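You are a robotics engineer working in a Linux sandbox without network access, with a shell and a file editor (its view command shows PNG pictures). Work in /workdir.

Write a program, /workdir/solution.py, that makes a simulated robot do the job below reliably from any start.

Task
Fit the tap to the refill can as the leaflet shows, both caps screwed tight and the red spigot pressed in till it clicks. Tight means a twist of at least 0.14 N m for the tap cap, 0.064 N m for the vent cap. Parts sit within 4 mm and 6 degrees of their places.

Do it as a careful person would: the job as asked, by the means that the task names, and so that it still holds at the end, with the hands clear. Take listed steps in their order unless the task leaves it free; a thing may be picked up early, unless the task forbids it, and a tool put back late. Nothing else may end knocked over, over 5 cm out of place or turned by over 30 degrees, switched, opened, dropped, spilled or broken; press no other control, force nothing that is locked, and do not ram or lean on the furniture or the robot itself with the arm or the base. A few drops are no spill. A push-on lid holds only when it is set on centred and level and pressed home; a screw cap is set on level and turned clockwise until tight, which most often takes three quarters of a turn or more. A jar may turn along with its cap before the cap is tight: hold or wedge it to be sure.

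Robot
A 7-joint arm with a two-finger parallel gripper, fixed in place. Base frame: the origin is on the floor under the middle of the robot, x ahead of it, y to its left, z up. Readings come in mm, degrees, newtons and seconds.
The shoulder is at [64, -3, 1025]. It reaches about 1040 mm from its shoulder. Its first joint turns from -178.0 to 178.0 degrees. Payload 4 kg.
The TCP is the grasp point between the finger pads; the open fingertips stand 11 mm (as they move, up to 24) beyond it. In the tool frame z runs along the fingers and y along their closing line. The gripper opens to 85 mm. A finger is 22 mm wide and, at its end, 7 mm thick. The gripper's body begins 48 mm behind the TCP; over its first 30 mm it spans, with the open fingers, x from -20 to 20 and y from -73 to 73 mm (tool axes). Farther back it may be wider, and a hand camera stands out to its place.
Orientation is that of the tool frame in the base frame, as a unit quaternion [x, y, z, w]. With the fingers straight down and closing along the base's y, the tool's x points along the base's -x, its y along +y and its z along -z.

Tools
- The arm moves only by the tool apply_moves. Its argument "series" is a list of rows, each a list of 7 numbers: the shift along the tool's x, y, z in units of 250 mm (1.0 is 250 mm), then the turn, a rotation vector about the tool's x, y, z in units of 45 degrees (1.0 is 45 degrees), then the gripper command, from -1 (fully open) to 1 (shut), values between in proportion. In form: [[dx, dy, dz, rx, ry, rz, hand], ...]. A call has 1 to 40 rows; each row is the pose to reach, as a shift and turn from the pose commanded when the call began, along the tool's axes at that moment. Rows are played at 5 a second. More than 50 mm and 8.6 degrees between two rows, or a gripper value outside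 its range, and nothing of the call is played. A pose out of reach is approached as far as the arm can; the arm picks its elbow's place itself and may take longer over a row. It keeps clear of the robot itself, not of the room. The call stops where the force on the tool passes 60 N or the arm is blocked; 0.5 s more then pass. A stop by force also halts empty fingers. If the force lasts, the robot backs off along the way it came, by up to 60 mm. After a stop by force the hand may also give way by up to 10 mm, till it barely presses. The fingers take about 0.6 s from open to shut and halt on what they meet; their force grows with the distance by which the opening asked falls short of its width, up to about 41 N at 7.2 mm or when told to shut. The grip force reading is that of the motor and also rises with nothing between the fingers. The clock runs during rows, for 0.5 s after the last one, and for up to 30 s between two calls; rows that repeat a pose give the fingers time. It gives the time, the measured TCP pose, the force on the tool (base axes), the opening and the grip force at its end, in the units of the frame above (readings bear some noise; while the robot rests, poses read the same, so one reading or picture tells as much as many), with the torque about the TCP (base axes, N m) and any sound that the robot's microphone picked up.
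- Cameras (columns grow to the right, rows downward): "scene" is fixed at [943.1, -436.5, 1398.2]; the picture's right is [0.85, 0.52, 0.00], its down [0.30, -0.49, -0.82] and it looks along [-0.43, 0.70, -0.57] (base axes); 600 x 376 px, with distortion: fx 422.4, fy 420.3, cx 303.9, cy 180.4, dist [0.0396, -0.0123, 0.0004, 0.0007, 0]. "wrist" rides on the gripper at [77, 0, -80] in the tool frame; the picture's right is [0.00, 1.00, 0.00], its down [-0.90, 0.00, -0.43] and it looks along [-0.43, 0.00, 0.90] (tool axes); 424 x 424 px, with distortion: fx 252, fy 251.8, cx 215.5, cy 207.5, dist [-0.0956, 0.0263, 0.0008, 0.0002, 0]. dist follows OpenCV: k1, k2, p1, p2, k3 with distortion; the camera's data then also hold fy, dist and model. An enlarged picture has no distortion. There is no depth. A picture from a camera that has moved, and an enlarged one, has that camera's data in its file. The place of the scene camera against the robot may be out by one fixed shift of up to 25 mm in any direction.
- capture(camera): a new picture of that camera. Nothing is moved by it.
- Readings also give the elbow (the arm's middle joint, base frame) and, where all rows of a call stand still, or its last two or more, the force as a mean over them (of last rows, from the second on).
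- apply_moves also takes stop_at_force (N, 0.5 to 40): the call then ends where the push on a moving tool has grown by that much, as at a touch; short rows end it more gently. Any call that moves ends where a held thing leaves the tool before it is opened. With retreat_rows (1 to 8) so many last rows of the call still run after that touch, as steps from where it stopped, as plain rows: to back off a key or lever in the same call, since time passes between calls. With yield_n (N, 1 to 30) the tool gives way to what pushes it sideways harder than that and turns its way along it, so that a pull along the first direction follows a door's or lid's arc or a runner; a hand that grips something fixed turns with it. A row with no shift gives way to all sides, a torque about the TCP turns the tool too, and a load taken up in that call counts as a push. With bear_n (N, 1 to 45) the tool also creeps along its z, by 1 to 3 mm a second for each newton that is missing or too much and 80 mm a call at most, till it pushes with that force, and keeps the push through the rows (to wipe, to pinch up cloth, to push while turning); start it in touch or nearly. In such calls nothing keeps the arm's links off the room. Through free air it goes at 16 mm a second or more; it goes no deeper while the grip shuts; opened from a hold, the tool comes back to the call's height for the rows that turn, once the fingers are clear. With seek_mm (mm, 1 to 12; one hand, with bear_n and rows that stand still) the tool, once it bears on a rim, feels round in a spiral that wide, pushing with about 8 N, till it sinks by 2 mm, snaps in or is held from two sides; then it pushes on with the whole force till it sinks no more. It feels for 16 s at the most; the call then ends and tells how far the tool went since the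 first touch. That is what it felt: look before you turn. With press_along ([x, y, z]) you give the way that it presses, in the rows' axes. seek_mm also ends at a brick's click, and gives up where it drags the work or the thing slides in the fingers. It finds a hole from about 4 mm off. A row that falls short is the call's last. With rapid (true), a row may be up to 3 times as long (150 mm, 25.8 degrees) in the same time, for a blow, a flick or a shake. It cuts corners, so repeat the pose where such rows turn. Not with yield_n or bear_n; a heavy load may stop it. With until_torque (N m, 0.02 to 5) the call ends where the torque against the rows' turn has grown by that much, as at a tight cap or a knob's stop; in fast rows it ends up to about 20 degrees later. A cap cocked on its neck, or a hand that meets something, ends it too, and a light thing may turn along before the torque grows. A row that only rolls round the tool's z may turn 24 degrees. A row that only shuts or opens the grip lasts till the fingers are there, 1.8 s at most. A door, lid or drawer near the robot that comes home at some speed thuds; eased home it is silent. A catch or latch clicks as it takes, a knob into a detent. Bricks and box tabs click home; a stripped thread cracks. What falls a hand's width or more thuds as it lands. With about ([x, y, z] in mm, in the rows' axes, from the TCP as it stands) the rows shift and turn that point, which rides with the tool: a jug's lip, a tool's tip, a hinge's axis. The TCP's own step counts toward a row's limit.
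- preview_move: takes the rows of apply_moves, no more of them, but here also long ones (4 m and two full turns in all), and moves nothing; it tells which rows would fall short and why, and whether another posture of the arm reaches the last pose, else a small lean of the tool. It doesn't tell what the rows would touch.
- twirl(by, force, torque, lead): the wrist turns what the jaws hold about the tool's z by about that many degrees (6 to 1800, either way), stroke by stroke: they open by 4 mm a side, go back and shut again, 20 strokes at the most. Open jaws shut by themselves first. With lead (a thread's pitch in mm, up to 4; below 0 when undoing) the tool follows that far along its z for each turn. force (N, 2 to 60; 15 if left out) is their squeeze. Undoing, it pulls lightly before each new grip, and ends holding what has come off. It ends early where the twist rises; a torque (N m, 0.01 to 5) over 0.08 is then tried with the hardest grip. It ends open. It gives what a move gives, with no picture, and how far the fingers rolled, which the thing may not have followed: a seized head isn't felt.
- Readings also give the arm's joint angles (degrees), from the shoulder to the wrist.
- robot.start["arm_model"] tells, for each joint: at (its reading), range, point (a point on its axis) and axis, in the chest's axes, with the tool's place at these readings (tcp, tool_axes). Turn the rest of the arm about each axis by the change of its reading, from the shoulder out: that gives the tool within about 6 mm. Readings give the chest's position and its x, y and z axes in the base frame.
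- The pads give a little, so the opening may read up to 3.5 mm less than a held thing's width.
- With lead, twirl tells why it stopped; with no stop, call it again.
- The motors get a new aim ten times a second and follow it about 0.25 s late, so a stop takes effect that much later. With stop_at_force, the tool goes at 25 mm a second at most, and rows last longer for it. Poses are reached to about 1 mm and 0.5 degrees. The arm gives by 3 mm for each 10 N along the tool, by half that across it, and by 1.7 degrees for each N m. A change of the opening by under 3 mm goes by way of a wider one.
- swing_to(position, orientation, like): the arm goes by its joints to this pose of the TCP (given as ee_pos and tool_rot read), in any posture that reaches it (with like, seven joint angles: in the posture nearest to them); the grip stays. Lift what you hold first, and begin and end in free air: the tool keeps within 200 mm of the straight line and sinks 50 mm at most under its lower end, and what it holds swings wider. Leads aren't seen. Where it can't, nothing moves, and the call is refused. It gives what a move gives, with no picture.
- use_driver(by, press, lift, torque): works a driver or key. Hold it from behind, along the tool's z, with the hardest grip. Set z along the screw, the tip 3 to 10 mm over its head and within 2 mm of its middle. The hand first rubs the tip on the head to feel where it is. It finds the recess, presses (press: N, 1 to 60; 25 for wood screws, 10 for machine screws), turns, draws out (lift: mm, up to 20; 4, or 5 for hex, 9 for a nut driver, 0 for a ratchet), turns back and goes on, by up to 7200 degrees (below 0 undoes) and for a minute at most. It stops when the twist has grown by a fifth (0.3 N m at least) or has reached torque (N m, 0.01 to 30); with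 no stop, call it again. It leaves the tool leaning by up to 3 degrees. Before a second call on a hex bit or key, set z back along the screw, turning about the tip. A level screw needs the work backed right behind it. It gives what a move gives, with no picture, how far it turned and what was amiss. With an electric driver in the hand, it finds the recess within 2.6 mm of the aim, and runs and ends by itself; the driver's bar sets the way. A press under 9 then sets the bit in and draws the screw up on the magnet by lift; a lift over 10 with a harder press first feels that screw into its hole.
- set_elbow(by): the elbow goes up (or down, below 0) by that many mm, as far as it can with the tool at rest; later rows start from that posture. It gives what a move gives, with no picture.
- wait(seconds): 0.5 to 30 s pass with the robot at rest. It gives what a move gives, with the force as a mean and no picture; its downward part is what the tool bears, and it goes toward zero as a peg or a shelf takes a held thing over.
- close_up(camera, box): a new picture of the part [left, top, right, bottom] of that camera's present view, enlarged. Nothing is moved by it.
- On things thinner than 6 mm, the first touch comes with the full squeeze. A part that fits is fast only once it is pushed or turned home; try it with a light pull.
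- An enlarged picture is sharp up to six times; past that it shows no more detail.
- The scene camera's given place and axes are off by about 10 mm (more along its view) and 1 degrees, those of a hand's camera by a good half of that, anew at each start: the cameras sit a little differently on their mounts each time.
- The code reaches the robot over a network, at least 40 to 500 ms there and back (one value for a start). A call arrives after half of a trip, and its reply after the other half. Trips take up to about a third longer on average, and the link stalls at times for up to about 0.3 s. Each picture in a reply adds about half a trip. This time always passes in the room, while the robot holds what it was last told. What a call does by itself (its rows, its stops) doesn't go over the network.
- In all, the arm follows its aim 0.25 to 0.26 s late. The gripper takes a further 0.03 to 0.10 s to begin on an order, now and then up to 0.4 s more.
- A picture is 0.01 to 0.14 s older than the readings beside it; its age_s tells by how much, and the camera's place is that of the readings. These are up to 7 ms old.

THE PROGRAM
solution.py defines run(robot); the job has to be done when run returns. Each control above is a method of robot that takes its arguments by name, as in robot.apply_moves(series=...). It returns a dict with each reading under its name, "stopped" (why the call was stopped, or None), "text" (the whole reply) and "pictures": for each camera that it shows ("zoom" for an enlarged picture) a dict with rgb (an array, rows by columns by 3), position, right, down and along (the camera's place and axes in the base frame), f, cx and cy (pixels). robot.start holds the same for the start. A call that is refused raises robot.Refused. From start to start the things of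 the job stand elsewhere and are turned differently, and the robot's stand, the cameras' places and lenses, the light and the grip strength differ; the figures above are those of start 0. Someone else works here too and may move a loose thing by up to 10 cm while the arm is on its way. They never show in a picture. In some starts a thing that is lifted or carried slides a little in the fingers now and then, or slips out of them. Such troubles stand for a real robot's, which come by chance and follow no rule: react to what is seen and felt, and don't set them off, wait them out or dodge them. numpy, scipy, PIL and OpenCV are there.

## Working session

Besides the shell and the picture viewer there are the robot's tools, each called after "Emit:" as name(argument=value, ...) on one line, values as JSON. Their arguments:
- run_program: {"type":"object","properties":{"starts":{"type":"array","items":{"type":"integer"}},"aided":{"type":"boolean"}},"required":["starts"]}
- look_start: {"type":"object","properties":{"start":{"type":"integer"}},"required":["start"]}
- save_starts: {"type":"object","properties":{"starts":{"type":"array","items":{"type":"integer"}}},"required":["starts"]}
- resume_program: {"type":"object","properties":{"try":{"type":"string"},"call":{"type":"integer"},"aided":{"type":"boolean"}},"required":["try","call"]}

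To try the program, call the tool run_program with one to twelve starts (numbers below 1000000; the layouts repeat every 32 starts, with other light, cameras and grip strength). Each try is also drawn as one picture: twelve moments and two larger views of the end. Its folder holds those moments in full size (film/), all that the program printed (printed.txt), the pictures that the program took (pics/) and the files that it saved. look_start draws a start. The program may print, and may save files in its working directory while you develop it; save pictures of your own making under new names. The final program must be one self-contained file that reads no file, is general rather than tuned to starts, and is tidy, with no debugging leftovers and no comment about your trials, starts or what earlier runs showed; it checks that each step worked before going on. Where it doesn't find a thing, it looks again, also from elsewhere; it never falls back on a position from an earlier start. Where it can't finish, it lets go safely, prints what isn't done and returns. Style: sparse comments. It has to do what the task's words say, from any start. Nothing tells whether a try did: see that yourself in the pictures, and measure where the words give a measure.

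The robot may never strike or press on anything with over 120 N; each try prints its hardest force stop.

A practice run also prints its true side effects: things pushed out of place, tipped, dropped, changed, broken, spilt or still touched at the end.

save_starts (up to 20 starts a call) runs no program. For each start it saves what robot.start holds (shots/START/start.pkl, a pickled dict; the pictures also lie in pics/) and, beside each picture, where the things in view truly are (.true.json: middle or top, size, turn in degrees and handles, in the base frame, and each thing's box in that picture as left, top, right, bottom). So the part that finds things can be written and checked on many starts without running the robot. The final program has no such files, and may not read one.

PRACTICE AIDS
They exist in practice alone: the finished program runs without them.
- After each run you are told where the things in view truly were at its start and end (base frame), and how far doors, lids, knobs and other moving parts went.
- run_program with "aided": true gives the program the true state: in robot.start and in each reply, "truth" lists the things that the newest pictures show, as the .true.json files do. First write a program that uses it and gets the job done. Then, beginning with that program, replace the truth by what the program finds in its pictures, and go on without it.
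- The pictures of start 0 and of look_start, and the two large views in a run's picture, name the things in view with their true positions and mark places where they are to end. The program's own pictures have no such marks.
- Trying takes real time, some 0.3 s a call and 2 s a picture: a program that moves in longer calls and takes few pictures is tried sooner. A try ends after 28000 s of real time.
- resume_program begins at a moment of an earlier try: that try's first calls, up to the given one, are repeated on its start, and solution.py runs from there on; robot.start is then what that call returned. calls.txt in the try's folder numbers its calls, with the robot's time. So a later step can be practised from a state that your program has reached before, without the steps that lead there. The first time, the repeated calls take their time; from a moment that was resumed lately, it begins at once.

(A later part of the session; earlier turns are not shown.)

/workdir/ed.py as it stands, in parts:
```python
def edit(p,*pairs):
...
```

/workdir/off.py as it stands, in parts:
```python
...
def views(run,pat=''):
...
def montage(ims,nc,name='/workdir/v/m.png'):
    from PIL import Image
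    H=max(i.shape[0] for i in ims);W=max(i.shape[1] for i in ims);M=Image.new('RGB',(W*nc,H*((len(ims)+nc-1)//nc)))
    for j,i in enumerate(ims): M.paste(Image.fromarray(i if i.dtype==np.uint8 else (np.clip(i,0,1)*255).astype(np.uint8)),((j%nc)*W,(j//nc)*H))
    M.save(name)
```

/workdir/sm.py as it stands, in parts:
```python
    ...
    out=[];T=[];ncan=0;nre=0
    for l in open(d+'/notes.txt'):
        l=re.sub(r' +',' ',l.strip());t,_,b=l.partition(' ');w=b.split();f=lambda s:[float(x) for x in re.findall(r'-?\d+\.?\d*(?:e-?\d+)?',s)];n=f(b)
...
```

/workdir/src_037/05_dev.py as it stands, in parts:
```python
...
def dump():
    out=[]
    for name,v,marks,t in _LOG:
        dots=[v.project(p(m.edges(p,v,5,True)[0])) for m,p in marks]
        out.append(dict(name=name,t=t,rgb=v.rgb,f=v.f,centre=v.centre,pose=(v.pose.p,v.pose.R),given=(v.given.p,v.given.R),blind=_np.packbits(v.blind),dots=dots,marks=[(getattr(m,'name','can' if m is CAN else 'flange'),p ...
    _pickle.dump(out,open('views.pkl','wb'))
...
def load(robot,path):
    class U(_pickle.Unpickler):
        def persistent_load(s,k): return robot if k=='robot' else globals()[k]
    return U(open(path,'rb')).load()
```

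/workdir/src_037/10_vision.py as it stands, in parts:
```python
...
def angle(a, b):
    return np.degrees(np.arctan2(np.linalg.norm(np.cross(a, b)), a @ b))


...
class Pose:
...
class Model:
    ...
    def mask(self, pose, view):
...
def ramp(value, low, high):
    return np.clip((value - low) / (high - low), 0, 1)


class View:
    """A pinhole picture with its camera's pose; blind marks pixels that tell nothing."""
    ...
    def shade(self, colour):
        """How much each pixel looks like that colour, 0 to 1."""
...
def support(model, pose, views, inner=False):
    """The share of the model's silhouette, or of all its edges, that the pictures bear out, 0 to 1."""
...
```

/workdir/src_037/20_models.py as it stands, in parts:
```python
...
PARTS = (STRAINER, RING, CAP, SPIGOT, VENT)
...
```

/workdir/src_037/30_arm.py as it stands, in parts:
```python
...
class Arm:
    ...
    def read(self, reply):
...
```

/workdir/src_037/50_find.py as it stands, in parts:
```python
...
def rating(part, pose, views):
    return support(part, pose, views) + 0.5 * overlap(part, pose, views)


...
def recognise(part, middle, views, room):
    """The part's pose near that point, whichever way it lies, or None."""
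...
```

View /workdir/v/m.png

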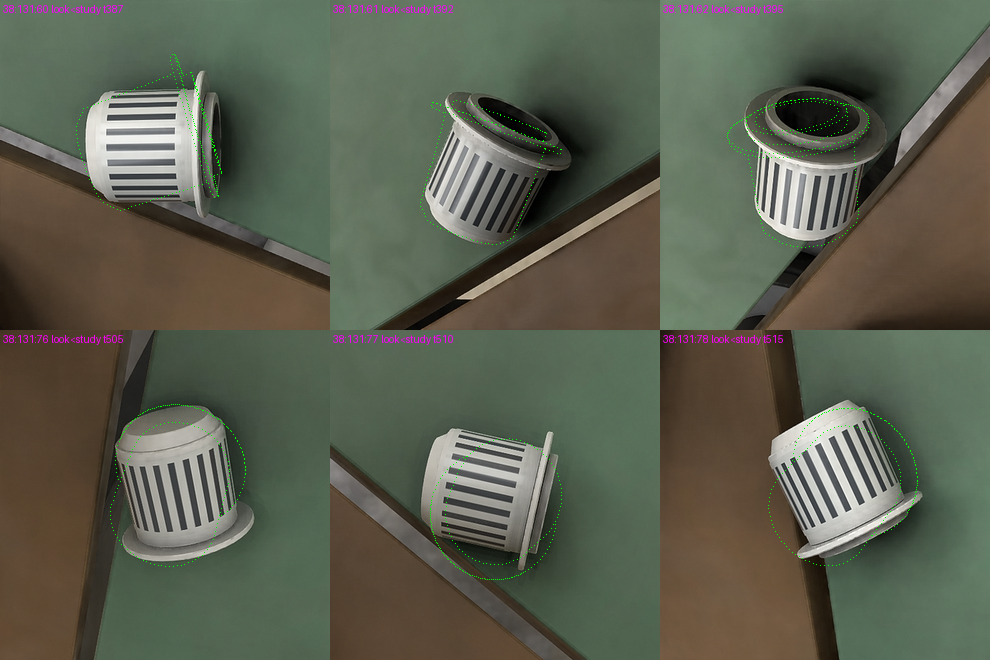

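```bash
cd /workdir && sed -n 95,330p src/10_vision.py; cat t37.py
```

```text
    return [Pose(a.p + shift * t, Rot.from_rotvec(twist * t, degrees=True).as_matrix() @ a.R)
            for t in np.arange(1, n + 1) / n]


def spun(pose, yaws=range(0, 360, 15)):
    return [pose @ Pose(R=turn(Z, yaw)) for yaw in yaws]


def circle(r, z, x=0.0, n=48):
    a = np.arange(n) * 2 * np.pi / n
    return np.c_[x + r * np.cos(a), r * np.sin(a), np.full(n, float(z))]


def lathe(*profile, x=0.0):
    return np.vstack([circle(r, z, x) for r, z in profile])


def rounded(corners, r):
    ball = np.vstack([circle(np.cos(e), np.sin(e), n=16) for e in np.radians(np.arange(-90, 91, 22.5))])
    return (np.array(corners, float)[:, None] + r * ball).reshape(-1, 3)


def box(xs, ys, zs):
    return np.array(list(itertools.product(xs, ys, zs)), float)


class Solid:
    """A convex body."""
    SIDES = np.vstack([circle(1, 0, n=16), circle(0.5 ** 0.5, 0.5 ** 0.5, n=8), circle(0.5 ** 0.5, -0.5 ** 0.5, n=8), Z, -Z])

    def __init__(self, points):
        hull = ConvexHull(points)
        self.points = points[hull.vertices]
        self.planes = np.unique(hull.equations.round(5), axis=0)
        self.extent = (self.points @ self.SIDES.T).max(0)

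    def gap(self, points):
        return (points @ self.SIDES.T - self.extent).max(-1)

    def entry(self, eye, points):
        """How far before each point the ray from the eye enters the body; nan where it misses."""
        rays = points - eye
        length = np.linalg.norm(rays, axis=1)
        slope = (rays / length[:, None]) @ self.planes[:, :3].T
        slope[np.abs(slope) < 1e-9] = 1e-9
        t = -(self.planes[:, :3] @ eye + self.planes[:, 3]) / slope
        enter = np.where(slope < 0, t, -np.inf).max(1)
        leave = np.where(slope > 0, t, np.inf).min(1)
        return np.where((enter < leave - 0.3) & (leave > 0), length - enter, np.nan)


class Model:
    """A thing made of convex bodies, with the rims that show as edges on it."""

    def __init__(self, colour, bodies, rims=(), hole=None):
        self.colour, self.hole = colour, hole
        self.solids = [Solid(np.array(b, float)) for b in bodies]
        self.rims = list(rims)
        self.points = np.vstack([s.points for s in self.solids])
        self.radius = np.ptp(self.points, axis=0).max() / 2
        self.span = np.linalg.norm(self.points, axis=1).max()
        self.middle = Z * (self.points[:, 2].min() + self.points[:, 2].max()) / 2

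    def outlines(self, pose, view):
        for solid in self.solids:
            uv = view.project(pose(solid.points))
            order = cv2.convexHull(uv.astype(np.float32), returnPoints=False)[:, 0]
            yield solid.points[order], uv[order]

    def mask(self, pose, view):
        mask = np.zeros(view.rgb.shape[:2], np.uint8)
        patches = [(uv, 1) for _, uv in self.outlines(pose, view)]
        if self.hole is not None:
            patches.append((view.project(pose(self.hole)), 0))
        for uv, value in patches:
            cv2.fillConvexPoly(mask, np.round(np.clip(uv, -9000, 9000) * 8).astype(np.int32), value, shift=3)
        return mask > 0

    def edges(self, pose, view, spacing, rims):
        """Visible edge samples: model points, outward picture normals, and whether on the silhouette."""
        loops = list(self.outlines(pose, view))
        if rims:
            loops += [(rim, view.project(pose(rim))) for rim in self.rims]
        points, normals, owner = [], [], []
        for k, (loop, uv) in enumerate(loops):
            step = np.roll(uv, -1, 0) - uv
            length = np.linalg.norm(step, axis=1) + 1e-9
            run = np.r_[0, np.cumsum(length)]
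            at = np.arange(0, run[-1], max(spacing, run[-1] / 150))
            i = np.searchsorted(run, at, "right") - 1
            t = ((at - run[i]) / length[i])[:, None]
            points.append(loop[i] * (1 - t) + loop[(i + 1) % len(loop)] * t)
            normals.append(step[i] @ [[0, -1], [1, 0]] / length[i, None])
            owner.append(np.full(len(i), k))
        points, normals, owner = np.vstack(points), np.vstack(normals), np.concatenate(owner)
        eye = pose.local(view.pose.p)
        hidden, outer = np.zeros(len(points), bool), owner < len(self.solids)
        for k, solid in enumerate(self.solids):
            depth = np.where(owner == k, np.nan, solid.entry(eye, points))
            hidden |= depth > 0.6
            outer &= np.isnan(depth)
        keep = ~hidden if rims else outer
        return points[keep], normals[keep], outer[keep]


# ---------------------------------------------------------------- pictures

def ramp(value, low, high):
    return np.clip((value - low) / (high - low), 0, 1)


class View:
    """A pinhole picture with its camera's pose; blind marks pixels that tell nothing."""

    def __init__(self, picture):
        self.rgb, self.f = picture["rgb"], picture["f"]
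        self.centre = np.array([picture["cx"], picture["cy"]]) - 0.5
        axes = np.array([picture["right"], picture["down"], picture["along"]]).T
        self.pose = self.given = Pose(picture["position"], Rot.from_matrix(axes).as_matrix())
        self.smooth = cv2.GaussianBlur(self.rgb.astype(np.float32), (0, 0), 0.9)
        self.blind = np.zeros(self.rgb.shape[:2], bool)
        self.shades = {}

    def project(self, points):
        v = self.pose.local(points)
        return self.f * v[..., :2] / np.maximum(v[..., 2:], 1.0) + self.centre

    def rays(self, uv):
        uv = np.asarray(uv, float)
        return np.concatenate([(uv - self.centre) / self.f, np.ones_like(uv[..., :1])], -1)

    def scale(self, point):
        """Pixels for each mm at that point."""
        return self.f / max(self.pose.local(point)[2], 20.0)

    def sample(self, image, uv, outside=0.0):
        uv = np.asarray(uv, np.float32)
        return cv2.remap(image, uv[..., 0], uv[..., 1], cv2.INTER_LINEAR,
                         borderMode=cv2.BORDER_CONSTANT, borderValue=(outside,) * 3)

    def sees(self, uv):
        return self.sample(self.blind.astype(np.float32), uv, 1.0) < 0.01

    def shade(self, colour):
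        """How much each pixel looks like that colour, 0 to 1."""
        if colour not in self.shades:
            r, g, b = np.moveaxis(self.smooth + 4, 2, 0)
            grey = ramp(b / r, 0.66, 0.80) * ramp(r / b, 0.66, 0.8) * ramp(r / g, 0.75, 0.88)
            self.shades[colour] = {
                "blue": lambda: ramp(b / r, 1.2, 1.7) * ramp(b / g, 1.15, 1.4),
                "red": lambda: ramp(r / np.maximum(g, b), 1.8, 2.5),
                "yellow": lambda: ramp(b / g, 0.52, 0.40) * ramp(g / r, 0.55, 0.66) * ramp(g / r, 1.1, 0.98),
                "green": lambda: ramp(g / r, 1.3, 1.7) * ramp(g / b, 1.1, 1.3),
                "wood": lambda: ramp(b / r, 0.76, 0.68) * ramp(g / r, 0.92, 0.86) * ramp(g / r, 0.5, 0.58),
                "mat": lambda: ramp(g / r, 1.1, 1.25) * ramp(g / b, 1.05, 1.15),
                "white": lambda: grey * ramp(g, 25, 50),
                "black": lambda: (ramp(b / r, 0.45, 0.65) * (1 - self.shade("blue"))
                                  * ramp(np.maximum(r, b) / np.median(r[~self.blind]), 0.85, 0.6)),
            }[colour]().astype(np.float32)
        return self.shades[colour]


def match(model, pose, view, reach, by_colour):
    """Finds, for each edge sample, how far along its normal the picture shows that edge."""
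    scale = view.scale(pose(model.middle))
    points, normals, outer = model.edges(pose, view, 14 if by_colour else 7, not by_colour)
    if not len(points):
        return None
    uv = view.project(pose(points))
    half = max(reach * scale, 2.5)
    n = int(min(np.ceil(half), 14))
    offsets = np.arange(-n - 1, n + 2) * half / n
    lines = uv[:, None] + normals[:, None] * offsets[:, None]
    seen = view.sees(lines).all(1)
    if by_colour:
        odds = view.sample(view.shade(model.colour), lines) - 0.5
        gain = np.cumsum(odds, 1) - odds / 2
        value = gain[:, 1:-1] - 0.08 * np.abs(np.arange(-n, n + 1))
        best = value.argmax(1)
        strength = np.where(best == 2 * n, 0.15, np.where(best == 0, 0.4, 1.0))
        shift = offsets[1:-1][best]
    else:
        along = normals[:, None] @ [[0, 1], [-1, 0]]
        colours = sum(view.sample(view.smooth, lines + along * k) for k in (-2, 0, 2)) / 3
        slope = np.linalg.norm(np.gradient(np.sqrt(colours + 8), axis=1), axis=2) * n / half
        inner = slope[:, 1:-1]
        peak = (inner >= slope[:, :-2]) & (inner >= slope[:, 2:])
        best = (np.sqrt(inner) * peak * np.exp(-(offsets[1:-1] / half) ** 2)).argmax(1)
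        rows = np.arange(len(best))
        a, b, c = (slope[rows, best + k] for k in range(3))
        shift = offsets[1:-1][best] + np.clip((a - c) / (2 * np.minimum(a - 2 * b + c, -1e-6)), -1, 1) * half / n
        strength = ramp(b, 0.04, 0.25) * peak[rows, best]
    return dict(view=view, points=points[seen], normals=normals[seen], outer=outer[seen], scale=scale,
                target=(uv + normals * shift[:, None])[seen], miss=shift[seen] / scale, strength=strength[seen])


ANY, UPRIGHT, SLIDE = np.eye(6), np.eye(6)[[0, 1, 2, 5]], np.eye(6)[:3]
COARSE = [(r, True) for r in (12, 12, 12, 8, 8, 6, 6, 4, 4, 3)]
FINE = [(r, False) for r in (2.5, 2, 1.5, 1, 1, 0.7, 0.7)]


def misses(model, pose, views, reach, by_colour):
    """A row for each edge sample: its miss, its strength, and its slopes by the model's shift and turn, then the camera's."""
    rows = [np.zeros((0, 14))]
    for view in views:
        m = match(model, pose, view, reach, by_colour)
        if m:
            world = pose(m["points"])
            v = view.pose.local(world)
            pull = np.c_[m["normals"], -(m["normals"] * v[:, :2]).sum(1) / v[:, 2]] * view.f / v[:, 2:] / m["scale"]
            push = pull @ view.pose.R.T
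            rows.append(np.c_[m["miss"], m["strength"], push, np.cross(world - pose(model.middle), push) / model.radius,
                              -pull, np.cross(pull, v) / 1000])
    return np.vstack(rows)


def robust_step(rows, free, reach, prior, drawn):
    """The step along the free directions that takes out most of the misses, and how well it is known."""
    miss, strength, J = rows[:, 0], rows[:, 1], rows[:, 2:2 + free.shape[1]] @ free.T
    step = np.zeros(len(free))
    for width in (1.0, 0.5, 0.25):
        weight = strength / (1 + ((miss - J @ step) / (width * reach)) ** 2)
        known = J.T @ (J * weight[:, None]) + prior
        step = np.linalg.solve(known, J.T @ (weight * miss) - drawn)
    return step, known


def stepped(model, pose, step):
    return pose.turned(Rot.from_rotvec(step[3:6] / model.radius).as_matrix(), pose(model.middle)).shifted(step[:3])


def nudge(x):
    """A small shift in mm and turn in milliradians, as a pose."""
    return Pose(x[:3], Rot.from_rotvec(x[3:] / 1000).as_matrix())


# regression of recognise on recorded study triples
exec(open('/workdir/off.py').read())
import sys,time
class Fake:
    def __init__(s,st): s.start=pickle.load(open(f'/workdir/shots/{st}/start.pkl','rb'))
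trace=lambda a:None;note=lambda *a:None;mark=note
M={p.name:p for p in PARTS}
for run in sys.argv[1:]:
    st=int(run.split(':')[1])%32;room=load(Fake(st),f'/tmp/job{st}.pkl').room
    g={}
    for v in views(run,'look<study'):
        if v.marks: n,p,R=v.marks[0];g.setdefault((n,tuple(p)),[M[n],Pose(p,R),[]])[2].append(v)
    n=0
    for part,old,vs in g.values():
        if len(vs)<3: continue
        r0=rating(part,old,vs)
        if r0>1.3 and old.tilt<3 and n%4: n+=1; continue
        n+=1
        A=np.zeros((3,3));b=np.zeros(3)
        for v in vs:
            d=unit(v.pose.R@v.rays([211.5,211.5]));P=np.eye(3)-np.outer(d,d);A+=P;b+=P@v.pose.p
        t=time.process_time();new=recognise(part,np.linalg.solve(A,b),vs,room);t=time.process_time()-t
        ok0=shows(part,old,vs) and r0>0.85
        if new is None and not ok0: continue
        r1=rating(part,new,vs) if new else 0
        if new is None or not ok0 or abs(r1-r0)>0.04 or angle(new.axis,old.axis)>4:
            print(run,int(vs[-1].t),part.name,'old %.2f'%r0,old(part.middle).round(),round(old.tilt),round(old.yaw),'| new %.2f'%r1,new and (new(part.middle).round(),round(new.tilt),round(new.yaw),room.admits(part,new)),'%.0fs'%t,flush=True)
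    print(run,'done',n,flush=True)
```

```bash
cd /workdir && grep -H "recognise" runs/0[23]*/notes.txt | awk '{ for(i=1;i<=NF;i++) if($i=="tilt") t=$(i+1); for(i=1;i<=NF;i++) if($i=="sup") s=$(i+1); if (t>20 && s>0.4) print }' | sed 's/runs\///; s/\/notes.txt//' | cut -c1-135 | awk '{k=$1; sub(/:.*/,"",k); n[k" "$3]++; if(n[k" "$3]<=2) print}' | head -90
```

```text
024_start2:[700]   recognise vent cap [718.26 406.21 742.71] tilt 82.6 yaw -21 sup 0.49 ov 0.41 sh 0.55
024_start2:[722]   recognise vent cap [271.3  742.12 761.4 ] tilt 43.3 yaw -5 sup 0.42 ov 0.57 sh 0.77
024_start3:[200]   recognise sealing ring [515.23 175.89 736.41] tilt 35.2 yaw -2 sup 0.47 ov 0.35 sh 0.87
024_start4:[201]   recognise strainer [714.6  655.61 759.22] tilt 83.0 yaw -34 sup 0.68 ov 0.7 sh 0.99
024_start4:[257]   recognise strainer [483.26 320.22 758.68] tilt 81.0 yaw 40 sup 0.77 ov 0.83 sh 0.9
024_start4:[866]   recognise vent cap [354.62 350.74 744.7 ] tilt 86.7 yaw -142 sup 0.45 ov 0.56 sh 0.89
024_start4:[931]   recognise vent cap [805.   310.64 757.09] tilt 97.0 yaw -10 sup 0.47 ov 0.68 sh 0.98
025_start4:[276]   recognise tap cap [436.68 451.3  739.3 ] tilt 172.9 yaw -176 sup 0.75 ov 0.85 sh 0.87
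026_start13:[122]   recognise strainer [381.16 219.81 759.17] tilt 80.7 yaw 15 sup 0.73 ov 0.82 sh 0.83
026_start13:[183]   recognise strainer [280.86 524.95 759.61] tilt 80.9 yaw 32 sup 0.77 ov 0.92 sh 0.94
026_start13:[744]   recognise vent cap [455.33 173.08 747.88] tilt 179.1 yaw -17 sup 0.95 ov 0.85 sh 0.86
026_start13:[769]   recognise vent cap [455.35 173.07 747.72] tilt 179.1 yaw 171 sup 0.93 ov 0.83 sh 0.84
026_start40:[245]   recognise tap cap [629.64 393.56 741.31] tilt 179.0 yaw -41 sup 0.69 ov 0.91 sh 0.96
026_start6:[488]   recognise vent cap [733.63 164.83 752.06] tilt 88.5 yaw 9 sup 0.87 ov 0.86 sh 0.86
026_start6:[538]   recognise vent cap [550.19 291.43 751.88] tilt 88.6 yaw -17 sup 0.9 ov 0.74 sh 0.75
026_start7:[222]   recognise tap cap [659.27 370.35 740.52] tilt 175.1 yaw -38 sup 0.66 ov 0.93 sh 0.98
026_start7:[732]   recognise spigot [533.92 525.71 839.8 ] tilt 79.9 yaw 27 sup 0.66 ov 0.0 sh 0.0
026_start7:[777]   recognise spigot [546.03 485.67 896.58] tilt 78.4 yaw 48 sup 0.92 ov 0.87 sh 0.87
027_start33:[127]   recognise strainer [594.68 346.07 760.2 ] tilt 81.1 yaw -46 sup 0.87 ov 0.94 sh 0.98
027_start33:[716]   recognise spigot [656.65 285.74 752.17] tilt 79.6 yaw 52 sup 0.8 ov 0.95 sh 0.97
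027_start33:[872]   recognise vent cap [664.52 346.72 751.36] tilt 88.2 yaw -49 sup 0.88 ov 0.94 sh 0.98
027_start38:[191]   recognise strainer [546.54 289.43 758.74] tilt 80.8 yaw -21 sup 0.89 ov 0.87 sh 0.93
027_start38:[711]   recognise spigot [556.92 375.63 752.45] tilt 80.5 yaw 90 sup 0.88 ov 0.96 sh 0.97
027_start38:[776]   recognise spigot [550.48 311.89 751.54] tilt 79.7 yaw 122 sup 0.93 ov 0.97 sh 0.99
027_start38:[933]   recognise vent cap [733.32 164.98 752.27] tilt 89.0 yaw 20 sup 0.89 ov 0.93 sh 0.97
027_start38:[1002]   recognise vent cap [745.3  258.89 778.08] tilt 160.5 yaw -27 sup 0.57 ov 0.41 sh 0.43
027_start41:[312]   recognise sealing ring [526.34 404.92 749.62] tilt 29.1 yaw -3 sup 0.42 ov 0.22 sh 0.44
027_start41:[515]   recognise sealing ring [549.   385.06 760.44] tilt 50.8 yaw -4 sup 0.42 ov 0.32 sh 0.67
027_start44:[582]   recognise vent cap [637.32 288.94 753.84] tilt 30.3 yaw -2 sup 0.8 ov 0.94 sh 0.99
028_start32:[128]   recognise strainer [669.62 350.64 759.52] tilt 80.9 yaw 3 sup 0.87 ov 0.88 sh 0.99
028_start32:[152]   recognise strainer [669.72 350.56 758.99] tilt 80.7 yaw -18 sup 0.81 ov 0.88 sh 0.99
028_start34:[197]   recognise strainer [666.94 342.86 760.21] tilt 179.8 yaw 95 sup 0.77 ov 0.94 sh 0.95
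028_start34:[260]   recognise strainer [527.29 249.53 758.36] tilt 80.8 yaw 4 sup 0.81 ov 0.78 sh 0.82
028_start34:[931]   recognise vent cap [893.14 155.71 747.85] tilt 179.9 yaw -171 sup 0.98 ov 0.89 sh 0.9
028_start34:[996]   recognise vent cap [524.77 289.33 747.49] tilt 179.6 yaw -16 sup 0.97 ov 0.89 sh 0.9
028_start43:[104]   recognise strainer [526.1  434.25 759.53] tilt 80.8 yaw 15 sup 0.91 ov 0.95 sh 0.97
028_start43:[632]   recognise vent cap [778.04 316.13 751.83] tilt 91.6 yaw 49 sup 0.98 ov 0.9 sh 1.0
028_start43:[685]   recognise vent cap [732.55 346.59 754.5 ] tilt 139.9 yaw -89 sup 0.95 ov 0.93 sh 0.94
028_start46:[532]   recognise spigot [621.25 348.26 753.09] tilt 69.6 yaw 123 sup 0.83 ov 0.94 sh 0.97
029_start70:[518]   recognise vent cap [733.4  165.13 752.22] tilt 89.1 yaw -32 sup 0.9 ov 0.8 sh 1.0
029_start70:[563]   recognise vent cap [687.93 215.19 761.45] tilt 89.2 yaw -62 sup 0.96 ov 0.92 sh 0.99
029_start75:[562]   recognise vent cap [779.06 316.21 752.  ] tilt 87.4 yaw 0 sup 0.83 ov 0.81 sh 0.99
029_start75:[619]   recognise vent cap [532.2  313.52 752.01] tilt 89.7 yaw -24 sup 0.9 ov 0.9 sh 0.96
029_start76:[595]   recognise vent cap [637.78 288.05 753.84] tilt 23.7 yaw 104 sup 0.78 ov 0.91 sh 0.96
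029_start77:[535]   recognise spigot [561.15 177.83 762.16] tilt 79.9 yaw 79 sup 0.91 ov 0.95 sh 0.96
032_start69:[350]   recognise strainer [998.4   89.8  900.47] tilt 39.5 yaw -28 sup 0.69 ov 0.87 sh 0.99
033_start65:[565]   recognise spigot [653.93 396.17 752.25] tilt 78.9 yaw 51 sup 0.81 ov 0.92 sh 0.94
033_start65:[820]   recognise vent cap [526.76 364.89 748.32] tilt 179.7 yaw -55 sup 0.97 ov 0.88 sh 0.94
033_start65:[911]   recognise vent cap [220.49 762.91 776.01] tilt 50.9 yaw -3 sup 0.46 ov 0.55 sh 0.75
033_start72:[424]   recognise tap cap [531.02 414.47 764.86] tilt 179.6 yaw 165 sup 0.95 ov 0.91 sh 0.91
033_start72:[517]   recognise tap cap [324.48 468.37 772.05] tilt 77.3 yaw 30 sup 0.92 ov 0.95 sh 0.95
034_start105:[134]   recognise strainer [311.16 654.47 761.15] tilt 179.9 yaw -76 sup 0.98 ov 0.89 sh 0.99
034_start105:[170]   recognise strainer [369.48 662.77 741.54] tilt 31.6 yaw -6 sup 0.57 ov 0.91 sh 0.96
034_start96:[148]   recognise strainer [380.2  498.67 759.9 ] tilt 77.0 yaw 36 sup 0.89 ov 0.74 sh 0.99
036_start107:[111]   recognise strainer [557.84 384.15 758.93] tilt 81.0 yaw 0 sup 0.93 ov 0.81 sh 0.8
036_start107:[562]   recognise vent cap [778.74 316.27 752.44] tilt 88.6 yaw 10 sup 0.96 ov 0.84 sh 0.95
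036_start107:[609]   recognise vent cap [558.89 335.5  752.5 ] tilt 90.2 yaw -38 sup 0.99 ov 0.78 sh 0.78
036_start108:[492]   recognise vent cap [637.51 288.1  753.89] tilt 29.4 yaw 30 sup 0.99 ov 0.94 sh 0.95
036_start108:[540]   recognise vent cap [470.97 162.64 752.09] tilt 88.5 yaw 25 sup 0.97 ov 0.88 sh 0.89
037_start134:[495]   recognise vent cap [733.49 164.74 752.44] tilt 89.6 yaw -13 sup 0.91 ov 0.87 sh 0.9
037_start134:[543]   recognise vent cap [690.57 211.03 762.78] tilt 88.9 yaw -29 sup 0.86 ov 0.8 sh 0.8
038_start129:[120]   recognise strainer [535.46 402.21 759.53] tilt 80.4 yaw 22 sup 0.9 ov 0.81 sh 0.97
038_start129:[174]   recognise strainer [666.11 321.58 759.42] tilt 81.2 yaw -7 sup 0.88 ov 0.84 sh 0.98
038_start129:[449]   recognise tap cap [660.51 276.95 763.21] tilt 118.3 yaw 44 sup 0.97 ov 0.97 sh 0.97
038_start129:[724]   recognise spigot [627.37 337.78 754.6 ] tilt 68.1 yaw 43 sup 0.92 ov 0.96 sh 0.97
038_start129:[781]   recognise spigot [627.6  337.74 754.45] tilt 67.9 yaw 42 sup 0.95 ov 0.96 sh 0.97
038_start131:[338]   recognise strainer [125.67 664.44 781.13] tilt 170.7 yaw -167 sup 0.46 ov 0.53 sh 0.67
038_start131:[395]   recognise strainer [267.95 550.75 760.7 ] tilt 89.7 yaw -11 sup 0.43 ov 0.57 sh 0.88
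038_start132:[189]   recognise strainer [480.04 325.43 760.27] tilt 80.6 yaw 14 sup 0.88 ov 0.95 sh 0.96
038_start132:[425]   recognise tap cap [709.17 320.72 763.52] tilt 118.4 yaw 154 sup 0.91 ov 0.92 sh 0.92
038_start132:[736]   recognise spigot [637.21 308.53 752.04] tilt 78.7 yaw -54 sup 0.85 ov 0.85 sh 0.86
038_start132:[799]   recognise spigot [563.68 337.2  751.81] tilt 79.8 yaw 66 sup 0.88 ov 0.92 sh 0.94
038_start132:[972]   recognise vent cap [604.41 387.42 752.93] tilt 88.8 yaw 48 sup 0.95 ov 0.94 sh 0.95
038_start132:[1015]   recognise vent cap [504.75 317.79 752.54] tilt 89.0 yaw -16 sup 0.92 ov 0.83 sh 0.84
038_start133:[736]   recognise vent cap [647.72 315.67 751.39] tilt 88.2 yaw -173 sup 0.85 ov 0.72 sh 1.0
038_start133:[779]   recognise vent cap [647.55 316.   752.06] tilt 88.0 yaw -47 sup 1.0 ov 0.72 sh 0.99
038_start139:[242]   recognise sealing ring [581.56 285.92 749.7 ] tilt 20.9 yaw 112 sup 0.95 ov 0.72 sh 0.96
038_start139:[567]   recognise spigot [617.35 205.49 764.92] tilt 68.7 yaw 48 sup 0.96 ov 0.96 sh 0.97
038_start139:[629]   recognise spigot [617.49 205.43 765.  ] tilt 68.5 yaw 47 sup 0.95 ov 0.96 sh 0.97
038_start140:[144]   recognise strainer [382.32 421.13 914.36] tilt 35.9 yaw 2 sup 0.86 ov 0.86 sh 0.87
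038_start140:[374]   recognise tap cap [338.47 477.24 908.56] tilt 118.9 yaw 78 sup 0.95 ov 0.92 sh 0.92
038_start140:[458]   recognise tap cap [393.34 590.33 763.23] tilt 119.0 yaw 127 sup 0.93 ov 0.95 sh 0.95
038_start140:[1276]   recognise vent cap [637.65 288.27 753.59] tilt 30.5 yaw 0 sup 0.95 ov 0.96 sh 0.97
```

```bash
cd /workdir && cat > t43.py <<'E'
# cache of study triples with parts in odd poses
exec(open('/workdir/off.py').read())
trace=lambda a:None;note=lambda *a:None;mark=note
M={p.name:p for p in PARTS};out=[]
for run in '24:4 26:13 27:33 27:38 27:44 28:32 28:34 28:43 28:46 29:77 33:65 33:72 34:105 34:96 36:107 36:108 38:129 38:131 38:132 38:133 38:139 38:140'.split():
    g={}
    for v in views(run,'look<study|look<locate'):
        if v.marks: n,p,R=v.marks[0];g.setdefault((n,tuple(p)),[n,Pose(p,R),[]])[2].append(v)
    seen=[]
    for n,old,vs in g.values():
        part=M[n];mid=old(part.middle)
        special=run=='38:131' and np.linalg.norm(mid-[272,553,760])<15
        if len(vs)==3 and old.tilt>15 and (rating(part,old,vs)>1.1 or special) and (special or all(np.linalg.norm(mid-s)>5 for s in seen)):
            seen.append(mid)
            out.append((run,int(vs[-1].t),n,old.p,old.R,[dict(rgb=v.rgb,f=v.f,centre=v.centre,pose=(v.pose.p,v.pose.R),blind=np.packbits(v.blind)) for v in vs]))
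pickle.dump(out,open('/tmp/odd.pkl','wb'));print(len(out),collections.Counter(o[2] for o in out))
E
python3 t43.py
cat > odd.py <<'E'
exec(open('/workdir/off.py').read())
import sys,time
trace=lambda a:None;note=lambda *a:None;mark=note
M={p.name:p for p in PARTS}
def mk(l):
    p,R=l['pose'];v=View(dict(rgb=l['rgb'],f=l['f'],cx=l['centre'][0]+.5,cy=l['centre'][1]+.5,position=p,right=R[:,0],down=R[:,1],along=R[:,2]))
    H,W=l['rgb'].shape[:2];v.blind=np.unpackbits(l['blind'])[:H*W].reshape(H,W)>0;return v
def cases():
    for run,t,n,p,R,ls in pickle.load(open('/tmp/odd.pkl','rb')):
        yield run,t,M[n],Pose(p,R),[mk(l) for l in ls]
def room_of(run): return load(None,f"/tmp/job{int(run.split(':')[1])%32}.pkl").room
E
cat > t44.py <<'E'
exec(open('/workdir/odd.py').read())
ims=[]
for run,t,part,old,vs in cases():
    if run=='38:131' : ims+=[np.dstack([v.shade('white')]*3)[::2,::2] for v in vs]
montage(ims,3)
E
python3 t44.py
```

```text
66 Counter({'vent cap': 24, 'strainer': 21, 'spigot': 10, 'tap cap': 10, 'sealing ring': 1})
```

View /workdir/v/m.png

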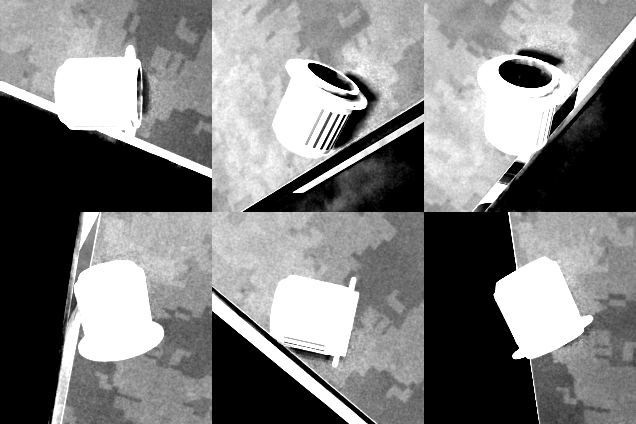

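```bash
cd /workdir && cat > t45.py <<'E'
exec(open('/workdir/off.py').read())
trace=lambda a:None;note=lambda *a:None;mark=note
M={p.name:p for p in PARTS}
import re
for d in sorted(glob.glob('/workdir/runs/03[2-8]_start*')):
    m=re.search(r'(\d+)_start(\d+)',d);run=f'{int(m[1])}:{m[2]}'
    try: vs=views(run,'look<study|overview')
    except Exception as e: continue
    w=[];mat=[]
    for v in vs:
        r,g,b=np.moveaxis(v.smooth+4,2,0)
        if 'overview' in v.name:
            if len(mat)<7:
                k=(g/r>1.08)&(g/b>1.03)&(g/r<1.6)&~v.blind
                k=cv2.erode(k.astype(np.uint8),np.ones((15,15),np.uint8))>0
                mat.append(np.c_[(r/g)[k],(b/g)[k]])
        elif v.marks and v.marks[0][0] in('strainer','vent cap'):
            part=M[v.marks[0][0]];pose=Pose(*v.marks[0][1:])
            if support(part,pose,[v])>0.8:
                k=part.mask(pose,v)&~v.blind&(g>50)
                w.append(np.c_[(r/g)[k],(b/g)[k]][::7])
    w=np.vstack(w+[np.zeros((0,2))]);mat=np.vstack(mat)
    print(run,'white r/g',np.percentile(w[:,0],[2,10,50]) if len(w) else None,'b/g',np.percentile(w[:,1],[2,50]) if len(w) else None,'mat',len(mat),np.percentile(mat[:,0],[10,50,90]) if len(mat) else None,np.percentile(mat[:,1],[50]) if len(mat) else None,flush=True)
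E
python3 t45.py
```

```text
32:104 white r/g [0.96 0.96 0.98] b/g [0.89 1.02] mat 42876 [0.76 0.78 0.81] [0.89]
32:64 white r/g [1.03 1.03 1.04] b/g [0.81 0.95] mat 41595 [0.82 0.83 0.85] [0.82]
32:67 white r/g [1.   1.01 1.02] b/g [0.83 0.98] mat 65053 [0.81 0.82 0.85] [0.85]
32:68 white r/g [1.02 1.03 1.04] b/g [0.8  0.94] mat 51936 [0.82 0.83 0.85] [0.8]
32:69 white r/g [0.99 1.   1.  ] b/g [0.78 1.  ] mat 57512 [0.86 0.88 0.9 ] [0.83]
32:79 white r/g [1. 1. 1.] b/g [0.59 0.99] mat 20496 [0.8  0.82 0.84] [0.85]
33:64 white r/g [1.03 1.03 1.04] b/g [0.8  0.95] mat 41513 [0.82 0.83 0.85] [0.82]
33:65 white r/g [0.98 0.98 1.  ] b/g [0.81 0.95] mat 44248 [0.78 0.82 0.85] [0.8]
33:66 white r/g [0.96 0.97 0.97] b/g [0.85 0.97] mat 44063 [0.77 0.78 0.8 ] [0.83]
33:69 white r/g [1.   1.   1.01] b/g [0.77 0.97] mat 57998 [0.85 0.87 0.88] [0.84]
33:72 white r/g [0.97 0.98 0.99] b/g [0.86 0.99] mat 49761 [0.78 0.8  0.82] [0.86]
33:79 white r/g [1.   1.   1.01] b/g [0.83 0.98] mat 20263 [0.8  0.82 0.84] [0.85]
34:102 white r/g [1.01 1.01 1.02] b/g [0.87 0.97] mat 36093 [0.8  0.82 0.85] [0.83]
34:103 white r/g [1.11 1.11 1.12] b/g [0.79 0.91] mat 28217 [0.88 0.89 0.91] [0.77]
34:105 white r/g [0.96 0.97 0.99] b/g [0.86 0.96] mat 42242 [0.77 0.79 0.81] [0.84]
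34:110 white r/g [0.97 0.97 0.99] b/g [0.83 0.95] mat 45919 [0.77 0.79 0.82] [0.82]
34:96 white r/g [0.93 0.96 0.98] b/g [0.85 0.98] mat 40904 [0.77 0.78 0.81] [0.85]
34:98 white r/g [0.99 0.99 1.  ] b/g [0.85 1.  ] mat 42372 [0.79 0.8  0.82] [0.86]
36:100 white r/g [1.03 1.04 1.05] b/g [0.81 0.93] mat 56743 [0.83 0.85 0.87] [0.8]
36:101 white r/g [1.03 1.04 1.05] b/g [0.75 0.89] mat 46750 [0.84 0.88 0.9 ] [0.75]
36:107 white r/g [1.03 1.06 1.09] b/g [0.79 0.91] mat 35924 [0.85 0.87 0.9 ] [0.78]
36:108 white r/g [1.02 1.03 1.05] b/g [0.83 0.95] mat 37711 [0.81 0.83 0.86] [0.84]
36:97 white r/g [1.   1.01 1.04] b/g [0.77 0.9 ] mat 43987 [0.8  0.82 0.88] [0.79]
36:99 white r/g [1.   1.   1.01] b/g [0.84 0.97] mat 63521 [0.8  0.82 0.84] [0.84]
37:106 white r/g [1.03 1.03 1.04] b/g [0.72 0.89] mat 34056 [0.82 0.84 0.86] [0.76]
37:109 white r/g [1.03 1.04 1.06] b/g [0.77 0.92] mat 40905 [0.82 0.84 0.88] [0.79]
37:111 white r/g [0.97 0.98 0.98] b/g [0.83 0.98] mat 29101 [0.79 0.81 0.82] [0.85]
37:134 white r/g [1. 1. 1.] b/g [0.74 0.93] mat 36873 [0.8  0.82 0.84] [0.8]
37:135 white r/g [1.   1.02 1.03] b/g [0.73 0.91] mat 37925 [0.83 0.85 0.88] [0.77]
37:136 white r/g [1.02 1.03 1.04] b/g [0.8  0.93] mat 44179 [0.81 0.84 0.86] [0.79]
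38:129 white r/g [0.89 0.92 0.95] b/g [0.81 0.97] mat 44630 [0.73 0.75 0.81] [0.85]
38:131 white r/g [1.01 1.01 1.02] b/g [0.83 0.95] mat 71168 [0.8  0.82 0.84] [0.81]
38:132 white r/g [1.02 1.02 1.04] b/g [0.79 0.94] mat 55022 [0.82 0.84 0.86] [0.81]
38:133 white r/g [0.96 0.97 0.98] b/g [0.88 1.01] mat 64162 [0.76 0.78 0.8 ] [0.88]
38:139 white r/g [1.02 1.03 1.03] b/g [0.74 0.9 ] mat 42705 [0.83 0.84 0.87] [0.77]
38:140 white r/g [1.02 1.02 1.04] b/g [0.77 0.93] mat 38071 [0.81 0.83 0.85] [0.8]
```

```bash
cd /workdir && cat > t46.py <<'E'
exec(open('/workdir/odd.py').read())
k=int(sys.argv[1]);rng=np.random.default_rng(int(sys.argv[2]) if len(sys.argv)>2 else 0);bad=n=0
for i,(run,t,part,old,vs) in enumerate(cases()):
    if i%2!=k: continue
    room=room_of(run);r0=rating(part,old,vs)
    t0=time.process_time();new=recognise(part,old(part.middle)+rng.normal(0,6,3),vs,room);t0=time.process_time()-t0
    r1=rating(part,new,vs) if new else 0;n+=1
    if new is None or abs(r1-r0)>0.08 or angle(new.axis,old.axis)>6:
        bad+=1;print(run,t,part.name,'old %.2f'%r0,old(part.middle).round(),round(old.tilt),'| new %.2f'%r1,new and (new(part.middle).round(),round(new.tilt),round(angle(new.axis,old.axis))),'%.0fs'%t0,flush=True)
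print(bad,'of',n)
E
python3 - <<'E'
exec(open('/workdir/ed.py').read())
edit('10_vision.py',("ramp(r / g, 0.75, 0.88)","ramp(r / g, 0.83, 0.93)"))
E
grep -n "0.83, 0.93" src/10_vision.py; (timeout 560 python3 t46.py 0 > /tmp/o0.txt 2>&1 &) ; timeout 560 python3 t46.py 1 > /tmp/o1.txt 2>&1; sleep 10; cat /tmp/o0.txt /tmp/o1.txt
```

```text
242:            grey = ramp(b / r, 0.66, 0.80) * ramp(r / b, 0.66, 0.8) * ramp(r / g, 0.83, 0.93)
27:38 1312 vent cap old 1.49 [1013. -145.  922.] 23 | new 1.38 (array([1011., -145.,  929.]), 22, 12) 0s
28:34 1089 vent cap old 1.28 [612. 235. 752.] 91 | new 1.15 (array([612., 236., 753.]), 89, 179) 6s
28:43 631 vent cap old 1.43 [778. 316. 752.] 92 | new 1.36 (array([778., 316., 753.]), 89, 180) 5s
38:131 395 strainer old 0.76 [268. 551. 761.] 90 | new 1.25 (array([270., 552., 759.]), 81, 18) 9s
27:38 1214 vent cap old 1.48 [1012. -141.  916.] 56 | new 1.49 (array([1006., -144.,  923.]), 26, 39) 2s
38:131 515 strainer old 0.78 [275. 556. 760.] 179 | new 1.32 (array([270., 553., 760.]), 81, 100) 10s
```

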